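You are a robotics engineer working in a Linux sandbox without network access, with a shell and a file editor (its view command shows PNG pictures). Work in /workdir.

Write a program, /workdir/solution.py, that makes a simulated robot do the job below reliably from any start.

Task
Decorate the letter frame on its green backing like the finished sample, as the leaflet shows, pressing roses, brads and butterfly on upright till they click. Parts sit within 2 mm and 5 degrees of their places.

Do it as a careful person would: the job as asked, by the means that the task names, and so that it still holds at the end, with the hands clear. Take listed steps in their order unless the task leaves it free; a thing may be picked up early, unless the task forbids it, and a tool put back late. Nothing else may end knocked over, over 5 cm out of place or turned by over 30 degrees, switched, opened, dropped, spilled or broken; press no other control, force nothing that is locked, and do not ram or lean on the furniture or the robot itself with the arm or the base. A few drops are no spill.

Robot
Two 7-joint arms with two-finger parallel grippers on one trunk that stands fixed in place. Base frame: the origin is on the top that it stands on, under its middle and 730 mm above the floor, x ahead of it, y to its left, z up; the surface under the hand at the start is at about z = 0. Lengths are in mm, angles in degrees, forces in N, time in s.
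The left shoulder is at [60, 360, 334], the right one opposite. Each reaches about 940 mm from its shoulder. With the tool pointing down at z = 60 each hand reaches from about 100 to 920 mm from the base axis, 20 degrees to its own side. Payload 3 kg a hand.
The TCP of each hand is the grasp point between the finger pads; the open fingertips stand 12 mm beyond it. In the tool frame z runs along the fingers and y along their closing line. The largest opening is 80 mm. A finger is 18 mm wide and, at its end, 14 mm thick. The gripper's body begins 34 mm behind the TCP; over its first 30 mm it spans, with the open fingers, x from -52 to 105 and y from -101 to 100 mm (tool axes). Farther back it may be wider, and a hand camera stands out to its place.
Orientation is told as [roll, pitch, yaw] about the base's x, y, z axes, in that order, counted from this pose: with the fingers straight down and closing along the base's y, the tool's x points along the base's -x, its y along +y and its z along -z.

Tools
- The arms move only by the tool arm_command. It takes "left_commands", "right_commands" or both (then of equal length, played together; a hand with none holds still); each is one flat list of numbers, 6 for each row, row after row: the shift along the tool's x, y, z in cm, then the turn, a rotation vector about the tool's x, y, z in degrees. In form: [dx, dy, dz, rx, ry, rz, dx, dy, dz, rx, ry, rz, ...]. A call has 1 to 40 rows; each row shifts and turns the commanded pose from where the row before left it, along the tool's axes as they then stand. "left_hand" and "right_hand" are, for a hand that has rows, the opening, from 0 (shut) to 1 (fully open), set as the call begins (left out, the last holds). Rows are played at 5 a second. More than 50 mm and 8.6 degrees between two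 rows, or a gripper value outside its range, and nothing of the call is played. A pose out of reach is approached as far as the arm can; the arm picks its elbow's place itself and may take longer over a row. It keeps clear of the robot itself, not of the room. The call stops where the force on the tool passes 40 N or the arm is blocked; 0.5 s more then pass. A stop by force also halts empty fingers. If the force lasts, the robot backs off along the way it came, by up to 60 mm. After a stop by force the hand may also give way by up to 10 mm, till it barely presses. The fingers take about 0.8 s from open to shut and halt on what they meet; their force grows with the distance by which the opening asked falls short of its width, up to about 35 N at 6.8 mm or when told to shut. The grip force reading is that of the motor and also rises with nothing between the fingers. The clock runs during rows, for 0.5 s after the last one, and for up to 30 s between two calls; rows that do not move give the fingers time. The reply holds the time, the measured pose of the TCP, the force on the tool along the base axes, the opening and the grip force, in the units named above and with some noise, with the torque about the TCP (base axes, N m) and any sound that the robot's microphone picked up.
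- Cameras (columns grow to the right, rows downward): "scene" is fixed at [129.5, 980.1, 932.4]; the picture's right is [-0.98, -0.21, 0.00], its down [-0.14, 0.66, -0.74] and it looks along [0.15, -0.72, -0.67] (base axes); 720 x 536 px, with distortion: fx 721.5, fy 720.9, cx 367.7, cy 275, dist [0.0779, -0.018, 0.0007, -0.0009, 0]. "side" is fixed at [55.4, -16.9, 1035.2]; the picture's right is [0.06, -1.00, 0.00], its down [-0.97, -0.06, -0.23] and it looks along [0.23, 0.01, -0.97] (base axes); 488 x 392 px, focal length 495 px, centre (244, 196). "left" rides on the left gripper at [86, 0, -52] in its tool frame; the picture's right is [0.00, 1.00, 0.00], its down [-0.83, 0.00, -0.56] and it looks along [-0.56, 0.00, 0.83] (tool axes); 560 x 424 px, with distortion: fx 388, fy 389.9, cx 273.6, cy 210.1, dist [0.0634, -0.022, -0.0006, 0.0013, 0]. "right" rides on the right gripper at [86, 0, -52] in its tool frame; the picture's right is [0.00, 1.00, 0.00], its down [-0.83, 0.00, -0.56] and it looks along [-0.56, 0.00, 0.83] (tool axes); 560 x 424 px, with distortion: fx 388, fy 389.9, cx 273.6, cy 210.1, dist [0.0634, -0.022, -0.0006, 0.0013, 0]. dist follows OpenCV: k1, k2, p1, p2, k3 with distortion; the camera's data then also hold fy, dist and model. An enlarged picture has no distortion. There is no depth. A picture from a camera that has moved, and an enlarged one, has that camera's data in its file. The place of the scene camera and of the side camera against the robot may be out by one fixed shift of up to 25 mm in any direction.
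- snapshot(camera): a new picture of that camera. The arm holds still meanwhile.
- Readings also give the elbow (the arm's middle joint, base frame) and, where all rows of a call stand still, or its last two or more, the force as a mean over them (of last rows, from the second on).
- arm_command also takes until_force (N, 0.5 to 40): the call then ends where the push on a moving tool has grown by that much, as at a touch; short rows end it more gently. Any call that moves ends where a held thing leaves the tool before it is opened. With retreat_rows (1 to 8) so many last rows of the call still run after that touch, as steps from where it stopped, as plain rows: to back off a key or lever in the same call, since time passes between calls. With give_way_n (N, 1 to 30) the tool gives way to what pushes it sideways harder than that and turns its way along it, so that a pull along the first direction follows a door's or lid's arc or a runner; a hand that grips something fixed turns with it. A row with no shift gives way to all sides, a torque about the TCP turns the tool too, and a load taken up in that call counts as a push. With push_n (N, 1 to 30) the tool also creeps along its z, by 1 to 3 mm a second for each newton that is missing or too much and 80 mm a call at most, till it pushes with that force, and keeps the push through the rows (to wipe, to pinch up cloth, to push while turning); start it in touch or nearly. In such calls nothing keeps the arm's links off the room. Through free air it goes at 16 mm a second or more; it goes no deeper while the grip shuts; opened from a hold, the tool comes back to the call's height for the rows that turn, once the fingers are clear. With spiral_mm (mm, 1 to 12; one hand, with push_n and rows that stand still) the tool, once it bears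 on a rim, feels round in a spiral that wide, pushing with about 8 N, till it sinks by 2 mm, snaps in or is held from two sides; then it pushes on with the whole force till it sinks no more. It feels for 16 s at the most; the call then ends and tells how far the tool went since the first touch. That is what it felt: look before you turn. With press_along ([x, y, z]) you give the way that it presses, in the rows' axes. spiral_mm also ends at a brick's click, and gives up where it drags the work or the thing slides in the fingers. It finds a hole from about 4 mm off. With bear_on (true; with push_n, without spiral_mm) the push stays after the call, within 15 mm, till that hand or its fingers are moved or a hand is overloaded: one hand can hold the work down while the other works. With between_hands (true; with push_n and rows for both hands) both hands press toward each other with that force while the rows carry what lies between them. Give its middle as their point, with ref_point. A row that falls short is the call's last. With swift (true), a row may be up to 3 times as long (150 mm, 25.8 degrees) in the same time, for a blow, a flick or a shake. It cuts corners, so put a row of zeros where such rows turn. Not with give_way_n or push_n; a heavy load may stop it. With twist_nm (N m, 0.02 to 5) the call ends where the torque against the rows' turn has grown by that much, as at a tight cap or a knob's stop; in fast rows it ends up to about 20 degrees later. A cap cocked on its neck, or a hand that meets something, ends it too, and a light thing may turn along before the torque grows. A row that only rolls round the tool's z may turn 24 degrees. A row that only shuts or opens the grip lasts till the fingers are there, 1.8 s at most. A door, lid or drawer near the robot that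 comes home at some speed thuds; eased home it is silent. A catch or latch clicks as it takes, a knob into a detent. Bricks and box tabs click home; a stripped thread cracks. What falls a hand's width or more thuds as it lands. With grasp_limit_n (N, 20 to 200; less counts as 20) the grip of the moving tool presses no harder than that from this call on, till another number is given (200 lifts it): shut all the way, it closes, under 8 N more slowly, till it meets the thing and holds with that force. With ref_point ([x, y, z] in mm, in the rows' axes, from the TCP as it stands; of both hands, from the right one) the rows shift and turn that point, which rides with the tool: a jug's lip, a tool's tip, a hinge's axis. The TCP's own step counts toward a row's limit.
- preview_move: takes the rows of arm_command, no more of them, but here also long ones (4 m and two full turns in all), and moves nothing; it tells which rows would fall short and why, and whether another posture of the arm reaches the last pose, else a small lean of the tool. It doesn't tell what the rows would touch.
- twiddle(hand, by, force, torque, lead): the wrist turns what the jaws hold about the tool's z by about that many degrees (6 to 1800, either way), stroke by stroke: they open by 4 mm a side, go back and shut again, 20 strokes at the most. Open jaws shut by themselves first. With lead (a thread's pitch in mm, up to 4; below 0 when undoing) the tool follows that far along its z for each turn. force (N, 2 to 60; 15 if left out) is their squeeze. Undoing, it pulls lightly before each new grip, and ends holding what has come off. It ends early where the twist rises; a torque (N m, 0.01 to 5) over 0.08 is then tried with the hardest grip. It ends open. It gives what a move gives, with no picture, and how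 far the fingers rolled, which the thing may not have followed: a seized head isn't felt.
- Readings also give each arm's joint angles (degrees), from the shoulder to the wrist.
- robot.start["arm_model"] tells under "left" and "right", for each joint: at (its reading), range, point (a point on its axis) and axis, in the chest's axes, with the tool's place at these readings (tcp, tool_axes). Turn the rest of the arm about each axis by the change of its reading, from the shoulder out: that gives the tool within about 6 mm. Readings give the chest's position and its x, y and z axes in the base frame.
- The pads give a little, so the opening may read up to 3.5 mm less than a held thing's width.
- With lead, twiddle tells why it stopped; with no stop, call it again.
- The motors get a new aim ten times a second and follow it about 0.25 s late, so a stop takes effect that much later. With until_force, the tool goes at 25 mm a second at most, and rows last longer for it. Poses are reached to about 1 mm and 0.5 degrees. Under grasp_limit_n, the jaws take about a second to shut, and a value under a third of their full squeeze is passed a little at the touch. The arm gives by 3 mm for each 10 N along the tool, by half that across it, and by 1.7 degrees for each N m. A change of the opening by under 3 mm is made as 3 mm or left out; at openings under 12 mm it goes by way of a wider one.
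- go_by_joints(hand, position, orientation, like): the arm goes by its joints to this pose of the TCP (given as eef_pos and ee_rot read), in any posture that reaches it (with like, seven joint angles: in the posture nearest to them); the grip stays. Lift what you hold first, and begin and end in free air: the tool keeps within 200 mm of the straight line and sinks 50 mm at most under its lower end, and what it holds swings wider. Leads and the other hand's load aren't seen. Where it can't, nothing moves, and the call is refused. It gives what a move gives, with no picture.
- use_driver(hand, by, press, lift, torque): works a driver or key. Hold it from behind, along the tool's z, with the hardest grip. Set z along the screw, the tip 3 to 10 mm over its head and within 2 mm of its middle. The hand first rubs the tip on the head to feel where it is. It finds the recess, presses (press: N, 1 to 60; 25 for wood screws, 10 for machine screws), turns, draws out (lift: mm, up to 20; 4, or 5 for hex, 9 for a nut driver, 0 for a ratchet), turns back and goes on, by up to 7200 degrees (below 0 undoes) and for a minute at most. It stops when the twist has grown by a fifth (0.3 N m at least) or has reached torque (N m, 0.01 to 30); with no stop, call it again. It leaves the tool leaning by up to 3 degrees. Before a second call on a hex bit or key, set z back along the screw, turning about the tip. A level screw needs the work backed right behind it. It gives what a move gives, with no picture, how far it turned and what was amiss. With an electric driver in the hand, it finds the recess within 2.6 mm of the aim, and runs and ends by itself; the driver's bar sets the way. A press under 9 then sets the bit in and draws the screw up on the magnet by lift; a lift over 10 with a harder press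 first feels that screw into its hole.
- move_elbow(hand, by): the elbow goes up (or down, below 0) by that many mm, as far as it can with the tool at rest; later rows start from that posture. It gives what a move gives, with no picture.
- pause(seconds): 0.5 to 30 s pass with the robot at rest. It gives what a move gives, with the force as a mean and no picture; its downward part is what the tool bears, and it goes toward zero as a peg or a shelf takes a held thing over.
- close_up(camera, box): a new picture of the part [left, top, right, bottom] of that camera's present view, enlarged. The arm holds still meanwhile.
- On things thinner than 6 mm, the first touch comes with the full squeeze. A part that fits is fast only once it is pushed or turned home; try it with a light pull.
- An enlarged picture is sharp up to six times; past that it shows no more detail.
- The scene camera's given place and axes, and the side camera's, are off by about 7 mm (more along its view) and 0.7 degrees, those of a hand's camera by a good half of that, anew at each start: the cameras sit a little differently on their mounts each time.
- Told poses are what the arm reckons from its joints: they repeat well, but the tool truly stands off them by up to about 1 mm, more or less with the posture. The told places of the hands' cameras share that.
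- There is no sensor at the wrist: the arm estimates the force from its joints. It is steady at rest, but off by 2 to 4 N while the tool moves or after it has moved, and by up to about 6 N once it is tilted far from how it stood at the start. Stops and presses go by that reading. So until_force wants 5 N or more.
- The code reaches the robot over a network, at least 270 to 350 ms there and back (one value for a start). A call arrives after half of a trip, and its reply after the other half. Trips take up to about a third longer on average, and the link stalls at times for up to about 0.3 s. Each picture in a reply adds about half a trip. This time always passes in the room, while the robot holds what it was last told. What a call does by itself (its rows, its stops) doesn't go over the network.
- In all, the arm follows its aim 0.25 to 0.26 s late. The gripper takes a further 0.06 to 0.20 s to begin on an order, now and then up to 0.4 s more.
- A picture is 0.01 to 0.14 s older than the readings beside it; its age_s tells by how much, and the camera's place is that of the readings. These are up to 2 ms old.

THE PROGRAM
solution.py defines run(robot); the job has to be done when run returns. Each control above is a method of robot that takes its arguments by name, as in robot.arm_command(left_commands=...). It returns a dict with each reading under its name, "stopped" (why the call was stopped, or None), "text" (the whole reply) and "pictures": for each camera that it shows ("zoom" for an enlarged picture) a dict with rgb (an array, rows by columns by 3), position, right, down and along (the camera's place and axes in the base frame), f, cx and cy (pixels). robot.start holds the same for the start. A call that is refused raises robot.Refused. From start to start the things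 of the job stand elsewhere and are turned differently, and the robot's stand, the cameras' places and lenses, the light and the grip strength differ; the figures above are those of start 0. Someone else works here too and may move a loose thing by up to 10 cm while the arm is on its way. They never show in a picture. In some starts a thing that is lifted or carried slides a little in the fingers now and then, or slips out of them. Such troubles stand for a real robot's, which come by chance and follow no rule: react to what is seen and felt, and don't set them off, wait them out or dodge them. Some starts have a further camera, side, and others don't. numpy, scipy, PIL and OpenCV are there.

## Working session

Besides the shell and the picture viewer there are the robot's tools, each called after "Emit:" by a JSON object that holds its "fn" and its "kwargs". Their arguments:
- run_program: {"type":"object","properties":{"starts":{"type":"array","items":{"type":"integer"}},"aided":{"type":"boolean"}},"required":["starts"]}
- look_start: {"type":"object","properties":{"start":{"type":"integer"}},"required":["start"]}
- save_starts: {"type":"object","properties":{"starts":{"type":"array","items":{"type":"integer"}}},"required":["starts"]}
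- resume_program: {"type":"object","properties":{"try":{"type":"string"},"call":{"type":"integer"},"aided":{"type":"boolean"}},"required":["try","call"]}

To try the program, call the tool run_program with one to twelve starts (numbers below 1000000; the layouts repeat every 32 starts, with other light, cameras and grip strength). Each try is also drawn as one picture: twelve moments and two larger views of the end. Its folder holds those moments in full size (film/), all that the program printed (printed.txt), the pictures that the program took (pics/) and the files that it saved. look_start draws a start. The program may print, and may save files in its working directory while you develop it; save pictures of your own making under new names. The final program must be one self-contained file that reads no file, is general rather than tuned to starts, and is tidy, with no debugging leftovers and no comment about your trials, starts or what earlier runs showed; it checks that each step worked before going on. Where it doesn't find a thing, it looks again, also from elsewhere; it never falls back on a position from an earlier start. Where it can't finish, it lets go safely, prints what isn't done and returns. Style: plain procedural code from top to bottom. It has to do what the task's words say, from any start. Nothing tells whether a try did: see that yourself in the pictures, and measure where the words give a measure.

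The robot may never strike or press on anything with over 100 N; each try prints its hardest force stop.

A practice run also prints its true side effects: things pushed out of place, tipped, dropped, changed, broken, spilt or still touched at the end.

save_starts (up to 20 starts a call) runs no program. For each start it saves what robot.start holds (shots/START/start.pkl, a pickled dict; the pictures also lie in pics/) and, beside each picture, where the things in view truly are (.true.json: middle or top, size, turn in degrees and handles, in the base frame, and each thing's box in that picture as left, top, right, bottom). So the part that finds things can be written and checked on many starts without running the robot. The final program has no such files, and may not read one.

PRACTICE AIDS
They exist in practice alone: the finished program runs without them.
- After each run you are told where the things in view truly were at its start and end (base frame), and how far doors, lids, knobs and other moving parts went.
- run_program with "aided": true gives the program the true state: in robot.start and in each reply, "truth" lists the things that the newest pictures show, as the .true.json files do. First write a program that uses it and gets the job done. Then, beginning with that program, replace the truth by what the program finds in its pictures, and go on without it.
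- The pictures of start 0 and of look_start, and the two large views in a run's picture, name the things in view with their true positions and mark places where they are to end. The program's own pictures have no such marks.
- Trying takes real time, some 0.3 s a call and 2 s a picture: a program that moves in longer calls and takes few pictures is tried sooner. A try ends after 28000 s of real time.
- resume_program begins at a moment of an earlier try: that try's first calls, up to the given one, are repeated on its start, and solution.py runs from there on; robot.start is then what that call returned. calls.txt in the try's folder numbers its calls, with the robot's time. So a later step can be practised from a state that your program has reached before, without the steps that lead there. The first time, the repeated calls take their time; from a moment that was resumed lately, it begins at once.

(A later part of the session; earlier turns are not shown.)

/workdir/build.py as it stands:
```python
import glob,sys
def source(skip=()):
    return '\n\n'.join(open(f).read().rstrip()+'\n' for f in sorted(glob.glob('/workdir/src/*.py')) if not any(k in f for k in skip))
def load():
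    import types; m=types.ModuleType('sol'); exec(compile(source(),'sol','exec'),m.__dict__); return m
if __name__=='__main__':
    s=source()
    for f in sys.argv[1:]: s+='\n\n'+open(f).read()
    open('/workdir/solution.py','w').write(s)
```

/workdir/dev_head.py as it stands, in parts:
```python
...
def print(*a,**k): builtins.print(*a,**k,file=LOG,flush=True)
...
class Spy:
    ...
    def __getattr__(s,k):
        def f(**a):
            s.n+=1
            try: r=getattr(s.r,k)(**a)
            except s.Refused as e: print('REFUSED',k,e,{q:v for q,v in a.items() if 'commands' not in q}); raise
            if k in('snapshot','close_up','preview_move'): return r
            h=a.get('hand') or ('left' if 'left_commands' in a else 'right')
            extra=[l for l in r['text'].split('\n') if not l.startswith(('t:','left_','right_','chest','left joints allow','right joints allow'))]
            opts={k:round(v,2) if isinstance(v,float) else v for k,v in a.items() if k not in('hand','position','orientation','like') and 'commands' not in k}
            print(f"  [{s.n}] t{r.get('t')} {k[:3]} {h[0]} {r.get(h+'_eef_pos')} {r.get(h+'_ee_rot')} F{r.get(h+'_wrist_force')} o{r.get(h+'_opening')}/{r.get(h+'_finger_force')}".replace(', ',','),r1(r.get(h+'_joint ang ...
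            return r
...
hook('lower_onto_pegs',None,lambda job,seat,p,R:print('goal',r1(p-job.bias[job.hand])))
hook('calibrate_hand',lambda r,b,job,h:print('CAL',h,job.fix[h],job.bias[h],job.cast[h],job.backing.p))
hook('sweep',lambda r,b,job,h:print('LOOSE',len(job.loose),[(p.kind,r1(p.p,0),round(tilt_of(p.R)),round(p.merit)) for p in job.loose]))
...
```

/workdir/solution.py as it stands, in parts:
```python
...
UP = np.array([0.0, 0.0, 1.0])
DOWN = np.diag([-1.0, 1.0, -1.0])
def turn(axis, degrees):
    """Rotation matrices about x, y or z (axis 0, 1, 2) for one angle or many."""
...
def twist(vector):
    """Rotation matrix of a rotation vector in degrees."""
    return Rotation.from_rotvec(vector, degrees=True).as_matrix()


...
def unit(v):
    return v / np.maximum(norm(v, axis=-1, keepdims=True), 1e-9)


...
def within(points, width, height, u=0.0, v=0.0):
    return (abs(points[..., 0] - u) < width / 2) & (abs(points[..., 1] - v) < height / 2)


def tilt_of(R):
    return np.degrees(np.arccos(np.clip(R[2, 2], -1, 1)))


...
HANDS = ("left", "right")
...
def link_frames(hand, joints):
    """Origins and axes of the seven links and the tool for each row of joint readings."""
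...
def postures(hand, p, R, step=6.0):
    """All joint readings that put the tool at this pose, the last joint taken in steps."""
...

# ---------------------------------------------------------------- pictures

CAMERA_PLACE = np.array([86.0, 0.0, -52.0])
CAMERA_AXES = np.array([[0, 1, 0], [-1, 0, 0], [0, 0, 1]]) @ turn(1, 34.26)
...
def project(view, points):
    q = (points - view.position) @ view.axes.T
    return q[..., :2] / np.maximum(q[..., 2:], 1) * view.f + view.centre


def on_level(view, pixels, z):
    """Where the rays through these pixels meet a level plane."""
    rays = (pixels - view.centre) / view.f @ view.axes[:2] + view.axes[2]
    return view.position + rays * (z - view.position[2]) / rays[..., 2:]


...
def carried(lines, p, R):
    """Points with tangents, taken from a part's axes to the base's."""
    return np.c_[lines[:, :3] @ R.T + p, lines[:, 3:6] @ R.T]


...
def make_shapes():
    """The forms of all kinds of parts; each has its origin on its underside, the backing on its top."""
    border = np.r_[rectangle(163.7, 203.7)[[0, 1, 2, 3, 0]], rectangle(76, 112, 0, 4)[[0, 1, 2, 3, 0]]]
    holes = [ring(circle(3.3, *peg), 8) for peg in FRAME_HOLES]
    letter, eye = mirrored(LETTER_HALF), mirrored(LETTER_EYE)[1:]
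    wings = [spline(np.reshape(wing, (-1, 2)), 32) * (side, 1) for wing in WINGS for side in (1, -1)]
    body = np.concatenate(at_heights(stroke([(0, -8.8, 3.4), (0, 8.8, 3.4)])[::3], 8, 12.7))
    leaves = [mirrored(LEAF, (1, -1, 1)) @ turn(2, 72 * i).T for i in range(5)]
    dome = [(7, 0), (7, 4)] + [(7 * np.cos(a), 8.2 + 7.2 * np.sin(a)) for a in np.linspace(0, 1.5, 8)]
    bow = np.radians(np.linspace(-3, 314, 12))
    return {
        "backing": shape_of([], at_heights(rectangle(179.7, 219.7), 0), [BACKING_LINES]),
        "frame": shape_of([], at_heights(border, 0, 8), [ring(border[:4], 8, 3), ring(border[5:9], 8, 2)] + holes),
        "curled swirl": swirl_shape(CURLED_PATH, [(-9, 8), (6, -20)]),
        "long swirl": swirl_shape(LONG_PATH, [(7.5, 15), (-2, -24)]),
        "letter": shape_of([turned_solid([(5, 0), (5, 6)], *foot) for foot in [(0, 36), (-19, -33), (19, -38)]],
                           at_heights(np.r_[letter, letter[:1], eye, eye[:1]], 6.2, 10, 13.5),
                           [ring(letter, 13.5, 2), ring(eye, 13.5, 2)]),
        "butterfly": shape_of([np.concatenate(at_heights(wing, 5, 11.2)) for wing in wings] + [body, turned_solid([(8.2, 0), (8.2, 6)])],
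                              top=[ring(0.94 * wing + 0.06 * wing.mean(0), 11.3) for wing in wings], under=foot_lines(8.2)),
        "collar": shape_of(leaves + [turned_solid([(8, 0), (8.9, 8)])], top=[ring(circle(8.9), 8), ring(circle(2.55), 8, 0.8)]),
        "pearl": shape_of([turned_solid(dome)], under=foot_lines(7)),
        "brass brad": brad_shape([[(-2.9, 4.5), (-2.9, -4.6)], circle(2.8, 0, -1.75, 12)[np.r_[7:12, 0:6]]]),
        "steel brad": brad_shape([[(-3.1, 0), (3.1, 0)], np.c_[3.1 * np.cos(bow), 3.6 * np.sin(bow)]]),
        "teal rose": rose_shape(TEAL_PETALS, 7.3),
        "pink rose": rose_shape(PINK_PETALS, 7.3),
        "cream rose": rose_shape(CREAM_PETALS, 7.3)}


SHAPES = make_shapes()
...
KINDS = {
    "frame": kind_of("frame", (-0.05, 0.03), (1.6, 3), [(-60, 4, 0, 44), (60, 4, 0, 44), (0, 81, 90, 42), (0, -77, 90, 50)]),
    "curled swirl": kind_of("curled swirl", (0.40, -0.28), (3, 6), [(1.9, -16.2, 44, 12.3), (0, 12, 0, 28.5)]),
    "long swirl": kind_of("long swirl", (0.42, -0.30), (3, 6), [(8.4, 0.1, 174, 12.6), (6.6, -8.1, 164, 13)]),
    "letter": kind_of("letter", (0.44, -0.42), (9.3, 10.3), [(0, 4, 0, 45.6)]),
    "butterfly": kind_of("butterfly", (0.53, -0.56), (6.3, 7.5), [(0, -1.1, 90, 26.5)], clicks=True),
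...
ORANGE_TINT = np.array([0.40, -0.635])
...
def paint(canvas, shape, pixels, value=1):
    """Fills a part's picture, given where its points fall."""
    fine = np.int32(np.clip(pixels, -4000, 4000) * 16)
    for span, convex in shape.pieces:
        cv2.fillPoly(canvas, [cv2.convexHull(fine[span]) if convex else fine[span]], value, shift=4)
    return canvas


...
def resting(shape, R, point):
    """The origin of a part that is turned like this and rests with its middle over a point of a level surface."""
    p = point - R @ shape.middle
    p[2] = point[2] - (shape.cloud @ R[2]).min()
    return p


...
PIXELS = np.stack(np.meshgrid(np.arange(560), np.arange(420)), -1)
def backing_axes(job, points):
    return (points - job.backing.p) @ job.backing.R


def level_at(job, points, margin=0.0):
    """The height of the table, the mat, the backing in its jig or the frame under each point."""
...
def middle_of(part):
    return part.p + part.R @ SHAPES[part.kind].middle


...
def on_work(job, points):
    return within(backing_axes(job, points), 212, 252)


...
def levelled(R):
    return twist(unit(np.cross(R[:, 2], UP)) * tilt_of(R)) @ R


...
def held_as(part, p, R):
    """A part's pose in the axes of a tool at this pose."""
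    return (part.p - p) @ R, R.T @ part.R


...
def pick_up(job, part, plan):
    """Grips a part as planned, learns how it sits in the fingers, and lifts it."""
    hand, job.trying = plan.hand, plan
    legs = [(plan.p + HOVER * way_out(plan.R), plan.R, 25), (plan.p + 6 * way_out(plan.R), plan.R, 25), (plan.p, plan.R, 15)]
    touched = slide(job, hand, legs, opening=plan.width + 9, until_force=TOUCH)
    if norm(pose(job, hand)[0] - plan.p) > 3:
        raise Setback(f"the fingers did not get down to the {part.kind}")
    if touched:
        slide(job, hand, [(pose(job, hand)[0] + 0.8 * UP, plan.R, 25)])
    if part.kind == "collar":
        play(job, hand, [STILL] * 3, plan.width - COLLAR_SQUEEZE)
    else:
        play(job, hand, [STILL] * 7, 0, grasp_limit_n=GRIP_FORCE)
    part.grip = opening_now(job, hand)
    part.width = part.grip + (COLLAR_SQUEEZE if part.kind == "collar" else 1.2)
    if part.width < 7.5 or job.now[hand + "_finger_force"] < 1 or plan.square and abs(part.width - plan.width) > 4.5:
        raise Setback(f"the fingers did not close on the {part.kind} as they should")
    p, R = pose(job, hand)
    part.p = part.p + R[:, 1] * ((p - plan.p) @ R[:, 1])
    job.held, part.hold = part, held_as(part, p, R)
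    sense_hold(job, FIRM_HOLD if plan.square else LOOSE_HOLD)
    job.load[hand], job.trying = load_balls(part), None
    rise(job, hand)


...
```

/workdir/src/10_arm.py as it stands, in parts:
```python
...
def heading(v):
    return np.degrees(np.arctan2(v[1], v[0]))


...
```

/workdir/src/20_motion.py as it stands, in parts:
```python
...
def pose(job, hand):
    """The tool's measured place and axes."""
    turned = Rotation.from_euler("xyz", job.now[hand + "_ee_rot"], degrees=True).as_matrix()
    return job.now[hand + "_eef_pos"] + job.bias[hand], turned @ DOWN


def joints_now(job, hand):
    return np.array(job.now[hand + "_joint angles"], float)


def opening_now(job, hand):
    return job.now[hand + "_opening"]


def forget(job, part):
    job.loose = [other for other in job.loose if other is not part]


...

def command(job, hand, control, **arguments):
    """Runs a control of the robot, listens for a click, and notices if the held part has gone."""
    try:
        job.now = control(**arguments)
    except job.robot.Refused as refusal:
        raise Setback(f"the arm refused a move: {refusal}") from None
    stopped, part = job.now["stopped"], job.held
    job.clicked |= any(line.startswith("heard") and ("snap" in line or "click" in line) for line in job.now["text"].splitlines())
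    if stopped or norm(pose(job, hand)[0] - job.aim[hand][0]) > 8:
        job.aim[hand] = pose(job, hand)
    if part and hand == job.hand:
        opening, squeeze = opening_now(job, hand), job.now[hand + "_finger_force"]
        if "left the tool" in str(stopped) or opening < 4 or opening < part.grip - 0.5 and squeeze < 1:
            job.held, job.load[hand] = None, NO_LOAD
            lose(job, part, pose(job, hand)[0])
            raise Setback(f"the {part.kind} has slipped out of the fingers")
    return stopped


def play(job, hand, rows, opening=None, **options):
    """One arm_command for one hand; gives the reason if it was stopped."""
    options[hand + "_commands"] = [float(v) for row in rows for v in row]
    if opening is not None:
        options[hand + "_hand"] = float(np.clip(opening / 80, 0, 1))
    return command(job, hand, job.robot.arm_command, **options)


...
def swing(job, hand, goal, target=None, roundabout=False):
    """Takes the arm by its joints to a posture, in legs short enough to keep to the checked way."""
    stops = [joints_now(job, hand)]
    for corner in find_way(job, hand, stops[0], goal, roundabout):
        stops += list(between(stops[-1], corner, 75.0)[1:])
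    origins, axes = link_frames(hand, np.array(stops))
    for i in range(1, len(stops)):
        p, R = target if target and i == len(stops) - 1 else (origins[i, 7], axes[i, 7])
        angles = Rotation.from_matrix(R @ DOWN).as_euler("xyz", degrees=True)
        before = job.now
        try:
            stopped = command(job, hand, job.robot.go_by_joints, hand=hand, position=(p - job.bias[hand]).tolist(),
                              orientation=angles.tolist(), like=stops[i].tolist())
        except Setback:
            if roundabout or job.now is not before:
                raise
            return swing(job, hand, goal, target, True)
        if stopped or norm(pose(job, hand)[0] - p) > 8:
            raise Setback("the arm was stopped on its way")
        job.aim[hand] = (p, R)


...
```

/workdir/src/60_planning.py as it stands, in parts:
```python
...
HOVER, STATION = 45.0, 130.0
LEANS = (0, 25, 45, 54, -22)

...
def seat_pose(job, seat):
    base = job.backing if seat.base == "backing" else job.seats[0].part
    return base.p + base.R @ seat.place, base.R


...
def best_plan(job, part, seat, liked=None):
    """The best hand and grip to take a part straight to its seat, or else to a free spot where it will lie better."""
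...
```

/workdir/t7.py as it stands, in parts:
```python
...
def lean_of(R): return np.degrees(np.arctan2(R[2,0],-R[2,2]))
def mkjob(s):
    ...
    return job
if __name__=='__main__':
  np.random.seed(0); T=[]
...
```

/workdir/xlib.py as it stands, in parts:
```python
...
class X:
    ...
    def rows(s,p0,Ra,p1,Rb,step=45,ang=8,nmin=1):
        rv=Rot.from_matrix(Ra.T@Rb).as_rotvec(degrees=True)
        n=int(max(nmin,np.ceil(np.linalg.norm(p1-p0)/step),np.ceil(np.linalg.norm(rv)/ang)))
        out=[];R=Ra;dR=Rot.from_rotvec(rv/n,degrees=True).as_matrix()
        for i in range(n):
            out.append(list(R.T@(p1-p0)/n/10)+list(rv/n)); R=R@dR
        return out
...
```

View /workdir/v/a.png

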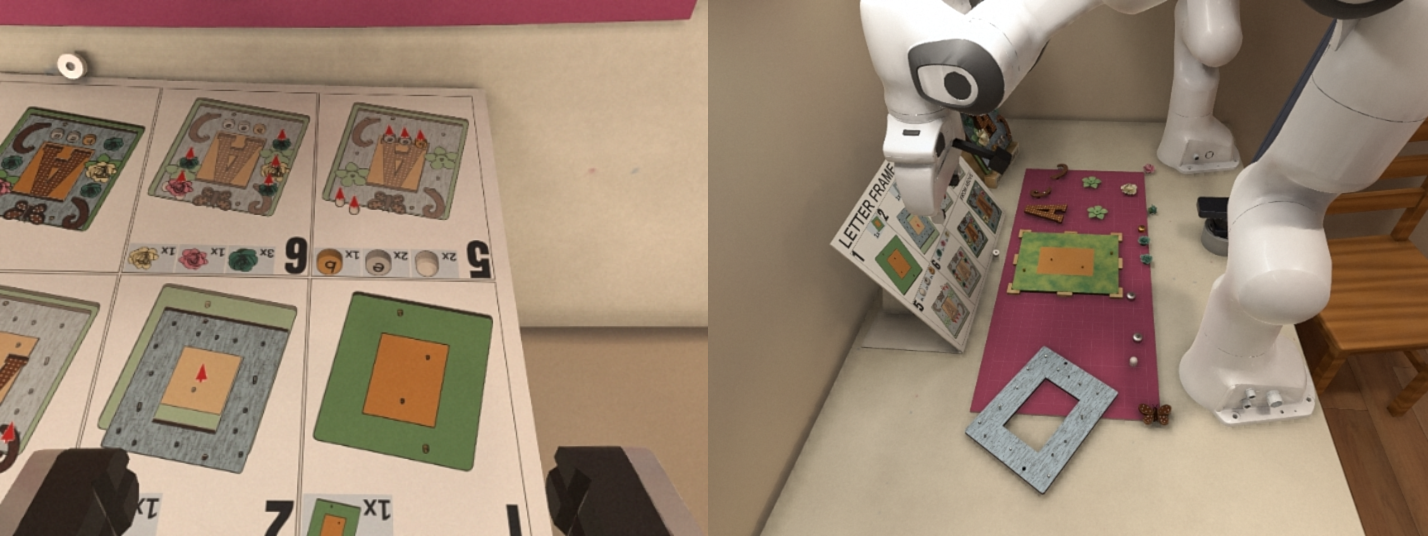

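```bash
cd /workdir; sed -i 's/^LEANS = (0, 25, 45, 54, -22)/LEANS = (0, 25, 45, 54, -11, -22)/' src/60_planning.py; cat > /tmp/a.py <<'EOF'
import sys; sys.path.insert(0,'/workdir')
from t7 import *
for seed in range(3):
    np.random.seed(seed); job=mkjob(7)
    for seat in job.seats[:7]:
        c=[p for p in job.loose if p.kind==seat.kind]; forget(job,c[0]); p,R=seat_pose(job,seat); seat.part=SimpleNamespace(kind=seat.kind,p=p,R=R)
    part=[p for p in job.loose if p.kind=='pearl'][0]
    try:
        pl=best_plan(job,part,job.seats[7]); print(pl.hand,pl.p.round(1),heading(-pl.R[:,0]),lean_of(pl.R),pl.cost)
    except Setback as e: print(e)
EOF
python3 /tmp/a.py; (python3 t7.py 8 20 > /tmp/o1 &  python3 t7.py 20 32 > /tmp/o2; wait); cat /tmp/o1 /tmp/o2 | awk '/FAIL|staged/ || $(NF-3)>30'
```

```text
left [507.7  75.6  15.6] 2.468171894071024 -11.0 94.62565825249953
left [507.7  75.5  15.6] 4.316817639176871 -11.0 94.63549510135141
left [507.6  77.1  15.6] -5.666556541959125 -11.0 99.80375165528899
11 teal rose [161.0, -238.0, 8.0] r 155 tilt 62 r cost 32 lean 45 stage
13 pearl [148.0, 5.0, 13.0] r 362 tilt 137 l cost 57 lean 0 stage
15 curled swirl [168.0, -283.0, 6.0] r 131 tilt 25 l cost 32 lean 45 stage
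17 steel brad [206.0, 312.0, 4.0] r 153 tilt 24 r cost 70 lean -11 stage
18 steel brad [155.0, 280.0, 0.0] r 122 tilt 0 r cost 88 lean 45 stage
staged 39 time 0.34300169845422107 2.137003183364868
23 cream rose [162.0, -254.0, 4.0] r 144 tilt 38 r cost 32 lean 54 stage
24 steel brad [140.0, -9.0, 11.0] r 356 tilt 180 r cost 58 lean 45 stage
staged 51 time 0.3050484408934911 1.6538708209991455
```

```bash
cd /workdir; python3 build.py dev_head.py
```

```text
(no output)
```

Emit:
{"fn": "run_program", "kwargs": {"starts": [38,42,64,69]}}

```text
start 38: the program ran to its end; ended at 0 s after 0 calls; force stops 0; side effects: none; picture: runs/016_start38/film.png
truly, at the start (base frame, mm): crackled frame middle [395.0, 239.0, 17.0], turned 173.0 degrees; dotted letter middle [418.0, -270.0, 13.0], turned -98.0 degrees; curled swirl middle [391.0, -344.0, 11.0], turned 81.0 degrees; long swirl middle [428.0, -421.0, 11.0], turned -100.0 degrees; leaf collar middle [287.0, -263.0, 10.0], turned -60.0 degrees; leaf collar middle [225.0, -388.0, 10.0], turned -161.0 degrees; cream frame rose middle [354.0, -449.0, 16.0], turned -144.0 degrees; pink frame rose middle [284.0, -461.0, 16.0], turned -55.0 degrees; teal frame rose middle [218.0, -479.0, 9.0], turned -89.0 degrees; teal frame rose middle [159.0, -232.0, 11.0], turned 59.0 degrees; teal frame rose middle [222.0, -305.0, 15.0], turned -179.0 degrees; bronze butterfly middle [182.0, 253.0, 13.0], turned 172.0 degrees; brass letter brad middle [156.0, 95.0, 6.0], turned -171.0 degrees; steel letter brad middle [174.0, 35.0, 12.0], turned -7.0 degrees; steel letter brad middle [176.0, 132.0, 12.0], turned -143.0 degrees; pearl brad middle [186.0, -128.0, 14.0], turned 78.0 degrees
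truly, at the end (base frame, mm): crackled frame middle [395.0, 239.0, 17.0], turned 173.0 degrees; dotted letter middle [418.0, -270.0, 13.0], turned -98.0 degrees; curled swirl middle [391.0, -344.0, 11.0], turned 81.0 degrees; long swirl middle [428.0, -421.0, 11.0], turned -100.0 degrees; leaf collar middle [287.0, -263.0, 10.0], turned -60.0 degrees; leaf collar middle [225.0, -388.0, 10.0], turned -161.0 degrees; cream frame rose middle [354.0, -449.0, 16.0], turned -144.0 degrees; pink frame rose middle [284.0, -461.0, 16.0], turned -55.0 degrees; teal frame rose middle [218.0, -479.0, 9.0], turned -89.0 degrees; teal frame rose middle [159.0, -232.0, 11.0], turned 59.0 degrees; teal frame rose middle [222.0, -305.0, 15.0], turned -179.0 degrees; bronze butterfly middle [182.0, 253.0, 13.0], turned 172.0 degrees; brass letter brad middle [156.0, 95.0, 6.0], turned -171.0 degrees; steel letter brad middle [174.0, 35.0, 12.0], turned -7.0 degrees; steel letter brad middle [176.0, 132.0, 12.0], turned -143.0 degrees; pearl brad middle [186.0, -128.0, 14.0], turned 78.0 degrees
^^^^^^^^^^^^^^^^^
  File "solution.py", line 442, in stand_to_see
    go_to(job, hand, p, R, J)
    ~~~~~^^^^^^^^^^^^^^^^^^^^
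  File "solution.py", line 349, in go_to
    park(job, OTHER[hand])
    ~~~~^^^^^^^^^^^^^^^^^^
  File "solution.py", line 333, in park
    swing(job, hand, REST)
    ~~~~~^^^^^^^^^^^^^^^^^
  File "solution.py", line 320, in swing
    stopped = command(job, hand, job.robot.go_by_joints, hand=hand, position=(p - job.bias[hand]).tolist(),
                      orientation=angles.tolist(), like=stops[i].tolist())
TypeError: command() got multiple values for argument 'hand'

start 42: the program ran to its end; ended at 0 s after 0 calls; force stops 0; side effects: none; picture: runs/016_start42/film.png
truly, at the start (base frame, mm): crackled frame middle [408.0, 335.0, 17.0], turned 0.0 degrees; dotted letter middle [418.0, -170.0, 13.0], turned -98.0 degrees; curled swirl middle [461.0, -252.0, 11.0], turned 69.0 degrees; long swirl middle [377.0, -353.0, 9.0], turned -24.0 degrees; leaf collar middle [252.0, 130.0, 10.0], turned 96.0 degrees; leaf collar middle [195.0, -293.0, 10.0], turned 102.0 degrees; cream frame rose middle [161.0, -198.0, 12.0], turned -28.0 degrees; pink frame rose middle [183.0, -14.0, 16.0], turned 42.0 degrees; teal frame rose middle [250.0, -128.0, 15.0], turned -60.0 degrees; teal frame rose middle [172.0, -143.0, 15.0], turned -93.0 degrees; teal frame rose middle [383.0, -261.0, 15.0], turned 24.0 degrees; bronze butterfly middle [259.0, 339.0, 13.0], turned 72.0 degrees; brass letter brad middle [230.0, 229.0, 12.0], turned -121.0 degrees; steel letter brad middle [381.0, 170.0, 12.0], turned 132.0 degrees; steel letter brad middle [187.0, 46.0, 12.0], turned -105.0 degrees; pearl brad middle [192.0, -96.0, 14.0], turned -140.0 degrees
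truly, at the end (base frame, mm): crackled frame middle [408.0, 335.0, 17.0], turned 0.0 degrees; dotted letter middle [418.0, -170.0, 13.0], turned -98.0 degrees; curled swirl middle [461.0, -252.0, 11.0], turned 69.0 degrees; long swirl middle [377.0, -353.0, 9.0], turned -24.0 degrees; leaf collar middle [252.0, 130.0, 10.0], turned 96.0 degrees; leaf collar middle [195.0, -293.0, 10.0], turned 102.0 degrees; cream frame rose middle [161.0, -198.0, 12.0], turned -28.0 degrees; pink frame rose middle [183.0, -14.0, 16.0], turned 42.0 degrees; teal frame rose middle [250.0, -128.0, 15.0], turned -60.0 degrees; teal frame rose middle [172.0, -143.0, 15.0], turned -93.0 degrees; teal frame rose middle [383.0, -261.0, 15.0], turned 24.0 degrees; bronze butterfly middle [259.0, 339.0, 13.0], turned 72.0 degrees; brass letter brad middle [230.0, 229.0, 12.0], turned -121.0 degrees; steel letter brad middle [381.0, 170.0, 12.0], turned 132.0 degrees; steel letter brad middle [187.0, 46.0, 12.0], turned -105.0 degrees; pearl brad middle [192.0, -96.0, 14.0], turned -140.0 degrees
^^^^^^^^^^^^^^^^^
  File "solution.py", line 442, in stand_to_see
    go_to(job, hand, p, R, J)
    ~~~~~^^^^^^^^^^^^^^^^^^^^
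  File "solution.py", line 349, in go_to
    park(job, OTHER[hand])
    ~~~~^^^^^^^^^^^^^^^^^^
  File "solution.py", line 333, in park
    swing(job, hand, REST)
    ~~~~~^^^^^^^^^^^^^^^^^
  File "solution.py", line 320, in swing
    stopped = command(job, hand, job.robot.go_by_joints, hand=hand, position=(p - job.bias[hand]).tolist(),
                      orientation=angles.tolist(), like=stops[i].tolist())
TypeError: command() got multiple values for argument 'hand'

start 64: the program ran to its end; ended at 0 s after 0 calls; force stops 0; side effects: none; picture: runs/016_start64/film.png
truly, at the start (base frame, mm): crackled frame middle [427.0, 317.0, 17.0], turned -84.0 degrees; dotted letter middle [441.0, -171.0, 13.0], turned -102.0 degrees; curled swirl middle [195.0, -358.0, 8.0], turned 145.0 degrees; long swirl middle [442.0, -316.0, 11.0], turned 174.0 degrees; leaf collar middle [339.0, -172.0, 10.0], turned 120.0 degrees; leaf collar middle [365.0, -267.0, 10.0], turned -165.0 degrees; cream frame rose middle [343.0, -358.0, 16.0], turned 39.0 degrees; pink frame rose middle [275.0, -325.0, 16.0], turned -90.0 degrees; teal frame rose middle [213.0, -116.0, 15.0], turned 83.0 degrees; teal frame rose middle [268.0, -154.0, 15.0], turned -15.0 degrees; teal frame rose middle [157.0, -256.0, 9.0], turned 135.0 degrees; bronze butterfly middle [333.0, 165.0, 13.0], turned 80.0 degrees; brass letter brad middle [292.0, 273.0, 12.0], turned 157.0 degrees; steel letter brad middle [258.0, 118.0, 12.0], turned 174.0 degrees; steel letter brad middle [160.0, 29.0, 6.0], turned -63.0 degrees; pearl brad middle [231.0, 176.0, 14.0], turned -19.0 degrees
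truly, at the end (base frame, mm): crackled frame middle [427.0, 317.0, 17.0], turned -84.0 degrees; dotted letter middle [441.0, -171.0, 13.0], turned -102.0 degrees; curled swirl middle [195.0, -358.0, 8.0], turned 145.0 degrees; long swirl middle [442.0, -316.0, 11.0], turned 174.0 degrees; leaf collar middle [339.0, -172.0, 10.0], turned 120.0 degrees; leaf collar middle [365.0, -267.0, 10.0], turned -165.0 degrees; cream frame rose middle [343.0, -358.0, 16.0], turned 39.0 degrees; pink frame rose middle [275.0, -325.0, 16.0], turned -90.0 degrees; teal frame rose middle [213.0, -116.0, 15.0], turned 83.0 degrees; teal frame rose middle [268.0, -154.0, 15.0], turned -15.0 degrees; teal frame rose middle [157.0, -256.0, 9.0], turned 135.0 degrees; bronze butterfly middle [333.0, 165.0, 13.0], turned 80.0 degrees; brass letter brad middle [292.0, 273.0, 12.0], turned 157.0 degrees; steel letter brad middle [258.0, 118.0, 12.0], turned 174.0 degrees; steel letter brad middle [160.0, 29.0, 6.0], turned -63.0 degrees; pearl brad middle [231.0, 176.0, 14.0], turned -19.0 degrees
^^^^^^^^^^^^^^^^^
  File "solution.py", line 442, in stand_to_see
    go_to(job, hand, p, R, J)
    ~~~~~^^^^^^^^^^^^^^^^^^^^
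  File "solution.py", line 349, in go_to
    park(job, OTHER[hand])
    ~~~~^^^^^^^^^^^^^^^^^^
  File "solution.py", line 333, in park
    swing(job, hand, REST)
    ~~~~~^^^^^^^^^^^^^^^^^
  File "solution.py", line 320, in swing
    stopped = command(job, hand, job.robot.go_by_joints, hand=hand, position=(p - job.bias[hand]).tolist(),
                      orientation=angles.tolist(), like=stops[i].tolist())
TypeError: command() got multiple values for argument 'hand'

start 69: the program ran to its end; ended at 0 s after 0 calls; force stops 0; side effects: none; picture: runs/016_start69/film.png
truly, at the start (base frame, mm): crackled frame middle [401.0, 289.0, 17.0], turned -176.0 degrees; dotted letter middle [435.0, -177.0, 13.0], turned 7.0 degrees; curled swirl middle [302.0, -250.0, 11.0], turned 48.0 degrees; long swirl middle [469.0, -328.0, 11.0], turned -36.0 degrees; leaf collar middle [349.0, -162.0, 10.0], turned -175.0 degrees; leaf collar middle [200.0, -87.0, 10.0], turned 178.0 degrees; cream frame rose middle [276.0, -137.0, 16.0], turned 62.0 degrees; pink frame rose middle [292.0, -354.0, 16.0], turned -76.0 degrees; teal frame rose middle [220.0, -155.0, 15.0], turned -90.0 degrees; teal frame rose middle [240.0, -319.0, 15.0], turned 94.0 degrees; teal frame rose middle [396.0, -381.0, 11.0], turned -24.0 degrees; bronze butterfly middle [213.0, 346.0, 13.0], turned -97.0 degrees; brass letter brad middle [179.0, -165.0, 12.0], turned -1.0 degrees; steel letter brad middle [164.0, -26.0, 10.0], turned -41.0 degrees; steel letter brad middle [343.0, 131.0, 12.0], turned -88.0 degrees; pearl brad middle [171.0, 19.0, 14.0], turned 63.0 degrees
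truly, at the end (base frame, mm): crackled frame middle [401.0, 289.0, 17.0], turned -176.0 degrees; dotted letter middle [435.0, -177.0, 13.0], turned 7.0 degrees; curled swirl middle [302.0, -250.0, 11.0], turned 48.0 degrees; long swirl middle [469.0, -328.0, 11.0], turned -36.0 degrees; leaf collar middle [349.0, -162.0, 10.0], turned -175.0 degrees; leaf collar middle [200.0, -87.0, 10.0], turned 178.0 degrees; cream frame rose middle [276.0, -137.0, 16.0], turned 62.0 degrees; pink frame rose middle [292.0, -354.0, 16.0], turned -76.0 degrees; teal frame rose middle [220.0, -155.0, 15.0], turned -90.0 degrees; teal frame rose middle [240.0, -319.0, 15.0], turned 94.0 degrees; teal frame rose middle [396.0, -381.0, 11.0], turned -24.0 degrees; bronze butterfly middle [213.0, 346.0, 13.0], turned -97.0 degrees; brass letter brad middle [179.0, -165.0, 12.0], turned -1.0 degrees; steel letter brad middle [164.0, -26.0, 10.0], turned -41.0 degrees; steel letter brad middle [343.0, 131.0, 12.0], turned -88.0 degrees; pearl brad middle [171.0, 19.0, 14.0], turned 63.0 degrees
^^^^^^^^^^^^^^^^^
  File "solution.py", line 442, in stand_to_see
    go_to(job, hand, p, R, J)
    ~~~~~^^^^^^^^^^^^^^^^^^^^
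  File "solution.py", line 349, in go_to
    park(job, OTHER[hand])
    ~~~~^^^^^^^^^^^^^^^^^^
  File "solution.py", line 333, in park
    swing(job, hand, REST)
    ~~~~~^^^^^^^^^^^^^^^^^
  File "solution.py", line 320, in swing
    stopped = command(job, hand, job.robot.go_by_joints, hand=hand, position=(p - job.bias[hand]).tolist(),
                      orientation=angles.tolist(), like=stops[i].tolist())
TypeError: command() got multiple values for argument 'hand'
```

```bash
cd /workdir; python3 - <<'EOF'
def sub(f,a,b,n=1):
    s=open(f).read(); assert s.count(a)>=1,(f,a); open(f,'w').write(s.replace(a,b) if n==0 else s.replace(a,b,n))
f='src/20_motion.py'
sub(f,'def command(job, hand, control, **arguments):','def command(job, hand, control, arguments):')
sub(f,'job.robot.arm_command, **options)','job.robot.arm_command, options)')
sub(f,'''        before = job.now
        try:
            stopped = command(job, hand, job.robot.go_by_joints, hand=hand, position=(p - job.bias[hand]).tolist(),
                              orientation=angles.tolist(), like=stops[i].tolist())
''','''        before = job.now
        try:
            stopped = command(job, hand, job.robot.go_by_joints, {
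                "hand": hand, "position": (p - job.bias[hand]).tolist(), "orientation": angles.tolist(), "like": stops[i].tolist()})
''')
EOF
cat > mock.py <<'EOF'
# offline smoke test: kinematic fake robot with crude pictures.  python3 mock.py layout seed trouble
import sys,os,json,time,types
import t7
from t7 import *
class Refused(Exception): pass
def colour(t,g): return tuple(float(np.clip(v,0,255)) for v in (g*np.exp(t[0]),g,g*np.exp(t[1])))
GREY={'frame':130,'letter':70,'butterfly':60,'collar':140,'pearl':200,'brass brad':130,'steel brad':150,'teal rose':80,'pink rose':120,'cream rose':180}
class Fake:
    Refused=Refused
    def __init__(s,layout,seed,trouble):
        np.random.seed(seed); s.rng=np.random.default_rng(seed); s.trouble=trouble
        s.w=mkjob(layout); s.things=s.w.loose; s.t=0
        s.things.append(SimpleNamespace(kind='pearl',p=np.array([300.,s.w.backing.p[1]+135,6]),R=np.eye(3)))
        s.J={h:np.array([5.,-5,0,125,0,55,5]) for h in HANDS}; s.o={h:80. for h in HANDS}; s.held=None; s.force=0
        s.pose={h:tuple(a[0,7] for a in link_frames(h,s.J[h])) for h in HANDS}
        s.start=s.reply(); s.start['pictures']={h:dict(f=388.,cx=273.6,cy=210.1) for h in HANDS}; s.start['pictures']['scene']=dict(position=np.array([130,980,930.]))
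    def reply(s,stop=None,text=''):
        r=dict(t=round(s.t,1),stopped=stop,text=text+(stop or ''))
        for h in HANDS:
            p,R=s.pose[h]; r.update({h+'_eef_pos':p.round(2).tolist(),h+'_ee_rot':Rotation.from_matrix(R@DOWN).as_euler('xyz',degrees=True).round(2).tolist(),h+'_opening':round(s.o[h],1),h+'_finger_force':s.force if s.held else 0,h+'_joint angles':s.J[h].tolist(),h+'_wrist_force':[0,0,0]})
        return r
    def set(s,h,p,R,like=None):
        J=postures(h,p,R,3)
        if len(J): s.J[h]=J[np.argmin(norm(J-(s.J[h] if like is None else like),axis=1))]
        s.pose[h]=(p,R)
        if s.held and s.held[0]==h: t=s.held[1]; t.p,t.R=p+R@t.hold[0],R@t.hold[1]
    def support(s,t):
        q=backing_axes(s.w,t.p); fr=[u for u in s.things if u.kind=='frame'][0]; z=float(level_at(s.w,t.p[None])[0])
        if t is not fr and t.kind!='letter' and norm(fr.p-s.w.backing.p)<5 and within(q,164,204) and not within(q,76,112,0,4): z=22
        for u in s.things:
            if u is not t and u.kind=='collar' and norm(u.p[:2]-t.p[:2])<5: z=u.p[2]+8
        return z
    def fall(s,t):
        tl=tilt_of(t.R); m=middle_of(t)
        if tl<45 or not KINDS[t.kind].waist: t.R=levelled(t.R)
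        t.p=resting(SHAPES[t.kind],t.R,np.r_[m[:2],s.support(t)]); s.held=None
    def mishap(s,h):
        if s.held and s.held[0]==h and s.pose[h][0][2]>70:
            t=s.held[1]; x=s.rng.uniform()
            if x<.03*s.trouble: print('  MOCK drop',t.kind); s.fall(t); s.o[h]=s.want; return 'stopped in row 1: the held thing left the tool'
            if x<.08*s.trouble: print('  MOCK slide',t.kind); t.hold=(t.hold[0]+[0,0,s.rng.uniform(1,5)],turn(1,s.rng.uniform(-9,9))@t.hold[1]); s.set(h,*s.pose[h])
    def go_by_joints(s,hand,position,orientation,like):
        if s.rng.uniform()<.02*s.trouble: raise Refused('no way')
        s.t+=2.3; s.set(hand,np.array(position),Rotation.from_euler('xyz',orientation,degrees=True).as_matrix()@DOWN,np.array(like))
        if not s.held and s.rng.uniform()<.03*s.trouble:
            t=min(s.things,key=lambda t:norm(t.p-position)); p=t.p+np.r_[s.rng.uniform(-60,60,2),0]
            if not on_work(s.w,t.p) and not within(backing_axes(s.w,p),260,300) and 200<p[0]<470 and t.kind!='frame' and all(norm(u.p-p)>SHAPES[u.kind].radius+SHAPES[t.kind].radius for u in s.things if u is not t): print('  MOCK moved',t.kind); t.p=p; s.fall(t)
        return s.reply(s.mishap(hand))
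    def arm_command(s,**a):
        h='left' if 'left_commands' in a else 'right'; rows=np.reshape(a[h+'_commands'],(-1,6)); assert len(rows)<=40; s.t+=.2*len(rows)+.9; text=''
        assert (norm(rows[:,:3],axis=1)<=5).all() and (norm(rows[:,3:],axis=1)<=8.6).all()
        if h+'_hand' in a:
            o=a[h+'_hand']*80; p,R=s.pose[h]
            if s.held and o>s.o[h]+2: s.fall(s.held[1])
            elif o<s.o[h]:
                for t in s.things:
                    sh=SHAPES[t.kind]; q=(np.r_[sh.cloud,sh.top[:,:3]]@t.R.T+t.p-p)@R; q=q[(abs(q[:,0])<9)&(q[:,2]<12)&(abs(q[:,1])<s.o[h]/2+1)]
                    if len(q) and np.ptp(q[:,1])>o:
                        t.p=t.p-R[:,1]*(q[:,1].min()+q[:,1].max())/2; t.hold=held_as(t,p,R); s.held=(h,t); s.want=o; s.force=4 if o else 20
                        o=o+1.2 if o else {'teal rose':22.4,'pink rose':30.8,'cream rose':35.2}.get(t.kind,np.ptp(q[:,1])-1.2); break
            s.o[h]=o
        if 'push_n' in a and s.rng.uniform()>.25*s.trouble: text='heard: snap\n'
        for r in rows:
            p,R=s.pose[h]; s.set(h,p+R@r[:3]*10,R@twist(r[3:]))
            if s.held and 'until_force' in a:
                t=s.held[1]; d=s.support(t)-(SHAPES[t.kind].cloud@t.R[2]).min()-t.p[2]
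                if d>.5: s.set(h,s.pose[h][0]+d*UP,s.pose[h][1]); return s.reply('stopped by touch')
        return s.reply(s.mishap(h),text)
    def close_up(s,camera,box):
        s.t+=.5; p,R=s.pose[camera]; A=CAMERA_AXES@R.T; k=560/(box[2]-box[0]); assert box[0]>=0 and box[1]>=0 and box[2]<=560 and box[3]<=424
        v=SimpleNamespace(position=p+R@CAMERA_PLACE,axes=A,f=388*k,centre=(np.array([273.6,210.1])-box[:2])*k)
        q=backing_axes(s.w,on_level(v,PIXELS,6)); im=np.zeros((420,560,3),np.float32); im[:]=(190,175,150); im[within(q,720,320,0,-20)]=(150,60,85)
        q=backing_axes(s.w,on_level(v,PIXELS,14)); im[within(q,179.7,219.7)]=(130,150,60); im[within(q,84,120,0,4)]=colour(ORANGE_TINT,125); im=np.uint8(im)
        for t in sorted(s.things,key=lambda t:(t.kind!='frame',t.p[2]//5,-norm(t.p-v.position))):
            sh=SHAPES[t.kind]; pts=sh.cloud@t.R.T+t.p
            if ((pts-v.position)@A[2]).min()<3: continue
            g=GREY.get(t.kind,80); paint(im,sh,project(v,pts),colour(KINDS[t.kind].tint,g)); f=unit(v.position-t.p)@t.R[:,2]
            L=carried(sh.top if f>.3 else sh.under if f<-.15 else sh.top[:0],t.p,t.R)
            for a,b in zip(project(v,L[:,:3]-.6*L[:,3:]),project(v,L[:,:3]+.6*L[:,3:])): cv2.line(im,np.int32(a*16).tolist(),np.int32(b*16).tolist(),colour(KINDS[t.kind].tint,g*.6),1,cv2.LINE_AA,4)
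        im=np.uint8(np.clip(cv2.GaussianBlur(im,(0,0),.7)+s.rng.normal(0,2,im.shape),0,255))
        return dict(pictures=dict(zoom=dict(rgb=im,f=v.f,cx=v.centre[0],cy=v.centre[1],right=A[0],down=A[1],along=A[2])))
if __name__=='__main__':
    cv2.setNumThreads(1)
    layout,seed,trouble=int(sys.argv[1]),int(sys.argv[2]),float(sys.argv[3]); r=Fake(layout,seed,trouble)
    src=open('/workdir/solution.py').read(); d=f'/tmp/mock{layout}'; os.system(f'rm -rf {d}'); os.makedirs(d); os.chdir(d)
    m={}; exec(compile(src,'/workdir/solution.py','exec'),m)
    m['calibrate']=lambda views,p,R:(np.zeros(6),(r.w.backing.p.copy(),r.w.backing.R),.9)
    if 'DEV' in m: m['DEV'].most=60; m['DEV'].longest=9000; print=m['print']
    m['run'](r)
EOF
python3 build.py dev_head.py; export OMP_NUM_THREADS=1; (timeout 500 python3 mock.py 0 1 0 & timeout 500 python3 mock.py 5 1 1; wait); grep -h "SEAT\|Setback\|MOCK\|Not done\|All parts" /tmp/mock0/log.txt /tmp/mock5/log.txt | cut -c1-150
```

```text
SEAT frame [0.0,0.0,0.0] t 105.1 real 20 cpu 21 call 84 OK [-0.1,0.21,1.48] yaw -0.2 tilt 0.3 [0.3,2.2,0.2] s0.84 
SEAT curled swirl [-65.0,70.0,8.0] t 179.8 real 26 cpu 26 call 129 OK [-0.19,0.1,0.17] yaw 0.2 tilt 1.2 [0.2,0.4,0.2] s0.87 
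SEAT long swirl [65.0,-60.0,8.0] t 248.6 real 30 cpu 30 call 175 OK [0.03,0.06,-0.68] yaw -0.1 tilt 0.4 [0.0,0.9,0.1] s0.84 
SEAT letter [0.0,0.0,0.0] t 284.3 real 32 cpu 32 call 198 OK [-0.05,0.22,1.66] yaw 0.1 tilt 0.4 [0.2,2.0,0.1] s0.80 
SEAT butterfly [0.0,81.0,8.0] t 415.8 real 40 cpu 40 call 277 OK [-0.22,0.03,0.1] yaw 0.0 tilt 0.2 [0.2,0.2,0.0] s0.80 
SEAT collar [60.0,40.0,8.0] t 448.6 real 42 cpu 42 call 299 OK [0.09,0.11,-0.18] yaw -0.0 tilt 0.3 [0.1,0.3,0.0] s0.88 
SEAT collar [-60.0,-26.0,8.0] t 510.6 real 46 cpu 46 call 343 OK [0.14,0.15,-1.06] yaw 0.1 tilt 0.5 [0.2,1.3,0.1] s0.87 
SEAT pearl [70.0,78.0,8.0] t 547.9 real 49 cpu 49 call 366 OK [-0.03,-0.04,0.27] yaw 0.1 tilt 1.5 [0.2,0.5,0.1] s0.98 
SEAT pearl [47.0,89.0,8.0] t 584.6 real 52 cpu 52 call 389 OK [0.0,0.05,-1.31] yaw -0.2 tilt 1.6 [0.2,1.5,0.2] s0.99 
SEAT brass brad [-20.0,-75.0,8.0] t 621.7 real 53 cpu 53 call 412 OK [-0.09,-0.02,0.29] yaw 0.3 tilt 0.1 [0.1,0.3,0.3] s0.95 
SEAT steel brad [4.0,-75.0,8.0] t 692.7 real 57 cpu 57 call 456 OK [-0.05,0.04,-1.37] yaw -0.2 tilt 0.3 [0.1,1.4,0.2] s0.93 
SEAT steel brad [28.0,-75.0,8.0] t 762.1 real 61 cpu 60 call 498 OK [-0.01,0.03,-0.91] yaw -0.9 tilt 0.2 [0.0,0.9,0.9] s0.93 
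SEAT teal rose [-62.0,21.0,8.0] t 805.7 real 62 cpu 62 call 524 OK [-0.06,0.38,-0.91] yaw -0.1 tilt 0.7 [0.3,1.1,0.1] s0.90 
SEAT teal rose [63.0,-5.0,8.0] t 875.3 real 67 cpu 67 call 566 OK [0.02,0.29,-1.08] yaw -0.0 tilt 0.8 [0.2,1.3,0.0] s0.91 
SEAT teal rose [-55.0,-78.0,8.0] t 912.2 real 69 cpu 69 call 589 OK [0.15,-0.08,-4.43] yaw -0.2 tilt 0.7 [0.1,4.6,0.2] s0.90 
SEAT pink rose [60.0,40.0,16.0] t 949.1 real 71 cpu 70 call 612 OK [0.59,-3.42,3.86] yaw 12.9 tilt 11.5 [3.0,7.9,12.9] s0.22 seems to sit turned
Setback: the arm did not get to its place
Setback: the cream rose is not where it was seen
Setback: the cream rose is not where it was seen
Setback: the fingers did not close on the cream rose as they should
Setback: the cream rose is not where it was seen
Setback: the fingers did not close on the cream rose as they should
Setback: the fingers did not close on the cream rose as they should
Setback: the fingers did not close on the cream rose as they should
SEAT cream rose [-60.0,-26.0,16.0] t 1339.5 real 188 cpu 187 call 979 MISSING 
Setback: there is no way to grip the curled swirl
Setback: there is no way to grip the curled swirl
Setback: there is no way to grip the curled swirl
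Setback: there is no way to grip the curled swirl
Setback: there is no way to grip the curled swirl
Setback: there is no way to grip the curled swirl
Setback: there is no way to grip the curled swirl
Setback: there is no way to grip the curled swirl
Setback: there is no way to grip the curled swirl
Setback: there is no way to grip the curled swirl
Setback: there is no way to grip the curled swirl
SEAT curled swirl [-65.0,70.0,8.0] t 1389.5 real 193 cpu 192 call 1013 MISSING 
Setback: there is no way to grip the long swirl
Setback: there is no way to grip the long swirl
Setback: there is no way to grip the long swirl
Setback: there is no way to grip the long swirl
Setback: there is no way to grip the long swirl
Setback: there is no way to grip the long swirl
Setback: there is no way to grip the long swirl
Setback: there is no way to grip the long swirl
Setback: there is no way to grip the long swirl
Setback: there is no way to grip the long swirl
Setback: there is no way to grip the long swirl
SEAT long swirl [65.0,-60.0,8.0] t 1470.0 real 202 cpu 201 call 1062 MISSING 
Setback: the arm did not get to its place
Setback: there is no way to grip the letter
Setback: there is no way to grip the letter
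Setback: there is no way to grip the letter
Setback: there is no way to grip the letter
Setback: there is no way to grip the letter
Setback: there is no way to grip the letter
Setback: there is no way to grip the letter
Setback: there is no way to grip the letter
Setback: there is no way to grip the letter
Setback: there is no way to grip the letter
Setback: there is no way to grip the letter
SEAT letter [0.0,0.0,0.0] t 1530.6 real 208 cpu 206 call 1100 MISSING 
Not done: the curled swirl at [-65.0, 70.0] is missing; the long swirl at [65.0, -60.0] is missing; the letter at [0.0, 0.0] is missing; the pink rose
  MOCK moved pearl
  MOCK moved pink rose
SEAT frame [0.0,0.0,0.0] t 111.4 real 24 cpu 25 call 90 OK [0.42,-0.05,1.25] yaw 0.1 tilt 0.3 [0.4,1.8,0.1] s0.84 
  MOCK drop curled swirl
Setback: the curled swirl has slipped out of the fingers
  MOCK moved butterfly
SEAT curled swirl [-65.0,70.0,8.0] t 201.4 real 40 cpu 40 call 160 MISSING 
  MOCK drop long swirl
Setback: the long swirl has slipped out of the fingers
SEAT long swirl [65.0,-60.0,8.0] t 261.8 real 44 cpu 45 call 200 OK [0.13,0.17,-0.52] yaw -0.1 tilt 1.1 [0.2,1.0,0.1] s0.85 
SEAT letter [0.0,0.0,0.0] t 297.3 real 46 cpu 46 call 223 OK [0.03,0.07,1.31] yaw 0.0 tilt 0.2 [0.1,1.5,0.0] s0.80 
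Setback: the butterfly is not where it was seen
SEAT butterfly [0.0,81.0,8.0] t 374.4 real 52 cpu 52 call 270 OK [-0.16,0.04,-0.27] yaw -0.0 tilt 0.2 [0.1,0.4,0.0] s0.80 
SEAT collar [60.0,40.0,8.0] t 407.2 real 54 cpu 54 call 292 OK [0.12,0.1,-0.1] yaw 0.0 tilt 0.4 [0.1,0.3,0.0] s0.88 
SEAT collar [-60.0,-26.0,8.0] t 440.0 real 55 cpu 55 call 314 OK [0.16,0.12,-0.42] yaw 0.1 tilt 0.4 [0.2,0.6,0.1] s0.88 
Setback: the pearl is not where it was seen
SEAT pearl [70.0,78.0,8.0] t 489.2 real 63 cpu 63 call 346 OK [0.05,-0.17,-2.27] yaw 0.1 tilt 1.4 [0.0,2.4,0.1] s0.99 
SEAT pearl [47.0,89.0,8.0] t 526.3 real 66 cpu 66 call 369 OK [-0.01,-0.01,-0.85] yaw -0.5 tilt 1.6 [0.2,1.0,0.5] s0.99 
SEAT brass brad [-20.0,-75.0,8.0] t 568.2 real 68 cpu 68 call 394 OK [0.17,0.04,-0.67] yaw 0.4 tilt 0.2 [0.2,0.7,0.4] s0.95 
SEAT steel brad [4.0,-75.0,8.0] t 603.2 real 70 cpu 70 call 416 OK [0.04,0.0,-0.37] yaw -0.2 tilt 0.0 [0.0,0.4,0.2] s0.93 
SEAT steel brad [28.0,-75.0,8.0] t 689.2 real 73 cpu 73 call 468 OK [-0.07,-0.0,-1.17] yaw -0.3 tilt 0.2 [0.1,1.2,0.3] s0.93 
SEAT teal rose [-62.0,21.0,8.0] t 730.9 real 75 cpu 75 call 493 OK [-0.19,0.22,-0.04] yaw -0.3 tilt 0.6 [0.2,0.2,0.3] s0.90 
  MOCK drop teal rose
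Setback: the teal rose has slipped out of the fingers
Setback: the fingers did not close on the teal rose as they should
Setback: the fingers did not close on the teal rose as they should
Setback: the fingers did not close on the teal rose as they should
Setback: the fingers did not close on the teal rose as they should
Setback: the fingers did not close on the teal rose as they should
Setback: the fingers did not close on the teal rose as they should
Setback: the fingers did not close on the teal rose as they should
Setback: the fingers did not close on the teal rose as they should
Setback: the fingers did not close on the teal rose as they should
Setback: the fingers did not close on the teal rose as they should
Setback: the fingers did not close on the teal rose as they should
SEAT teal rose [63.0,-5.0,8.0] t 982.2 real 90 cpu 90 call 633 MISSING 
SEAT teal rose [-55.0,-78.0,8.0] t 1046.1 real 94 cpu 94 call 673 OK [0.18,0.25,-1.48] yaw -0.1 tilt 0.9 [0.2,1.7,0.1] s0.91 
SEAT pink rose [60.0,40.0,16.0] t 1083.4 real 96 cpu 95 call 696 OK [-0.02,0.01,-7.28] yaw -0.2 tilt 0.3 [0.1,7.4,0.2] s0.86 
SEAT cream rose [-60.0,-26.0,16.0] t 1127.4 real 97 cpu 97 call 723 OK [0.16,0.12,-3.08] yaw -0.0 tilt 0.6 [0.3,3.3,0.0] s0.85 
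Setback: the frame does not show where it should be
  MOCK drop curled swirl
Setback: the curled swirl has slipped out of the fingers
  MOCK slide curled swirl
Setback: the arm did not get to its place
  MOCK drop curled swirl
Setback: the curled swirl has slipped out of the fingers
Setback: the arm did not get to its place
  MOCK drop curled swirl
Setback: the curled swirl has slipped out of the fingers
Setback: the arm did not get to its place
SEAT curled swirl [-65.0,70.0,8.0] t 1582.0 real 128 cpu 127 call 1017 MISSING 
  MOCK drop long swirl
Setback: the long swirl has slipped out of the fingers
Setback: there is no way to grip the long swirl
Setback: there is no way to grip the long swirl
Setback: there is no way to grip the long swirl
Setback: there is no way to grip the long swirl
Setback: there is no way to grip the long swirl
Setback: there is no way to grip the long swirl
Setback: there is no way to grip the long swirl
Setback: there is no way to grip the long swirl
Setback: there is no way to grip the long swirl
Setback: there is no way to grip the long swirl
Setback: there is no way to grip the long swirl
SEAT long swirl [65.0,-60.0,8.0] t 1650.6 real 140 cpu 140 call 1081 MISSING 
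Setback: the fingers did not get down to the letter
  MOCK slide letter
Setback: the arm did not get to its place
  MOCK drop letter
Setback: the letter has slipped out of the fingers
  MOCK drop letter
Setback: the letter has slipped out of the fingers
Setback: the arm did not get to its place
  MOCK drop letter
Setback: the letter has slipped out of the fingers
Setback: the arm did not get to its place
  MOCK slide letter
Setback: the arm did not get to its place
  MOCK drop letter
Setback: the letter has slipped out of the fingers
Setback: the arm did not get to its place
  MOCK slide letter
Setback: the arm did not get to its place
SEAT letter [0.0,0.0,0.0] t 2026.4 real 163 cpu 161 call 1322 MISSING 
Not done: the curled swirl at [-65.0, 70.0] is missing; the long swirl at [65.0, -60.0] is missing; the letter at [0.0, 0.0] is missing; the teal rose
```

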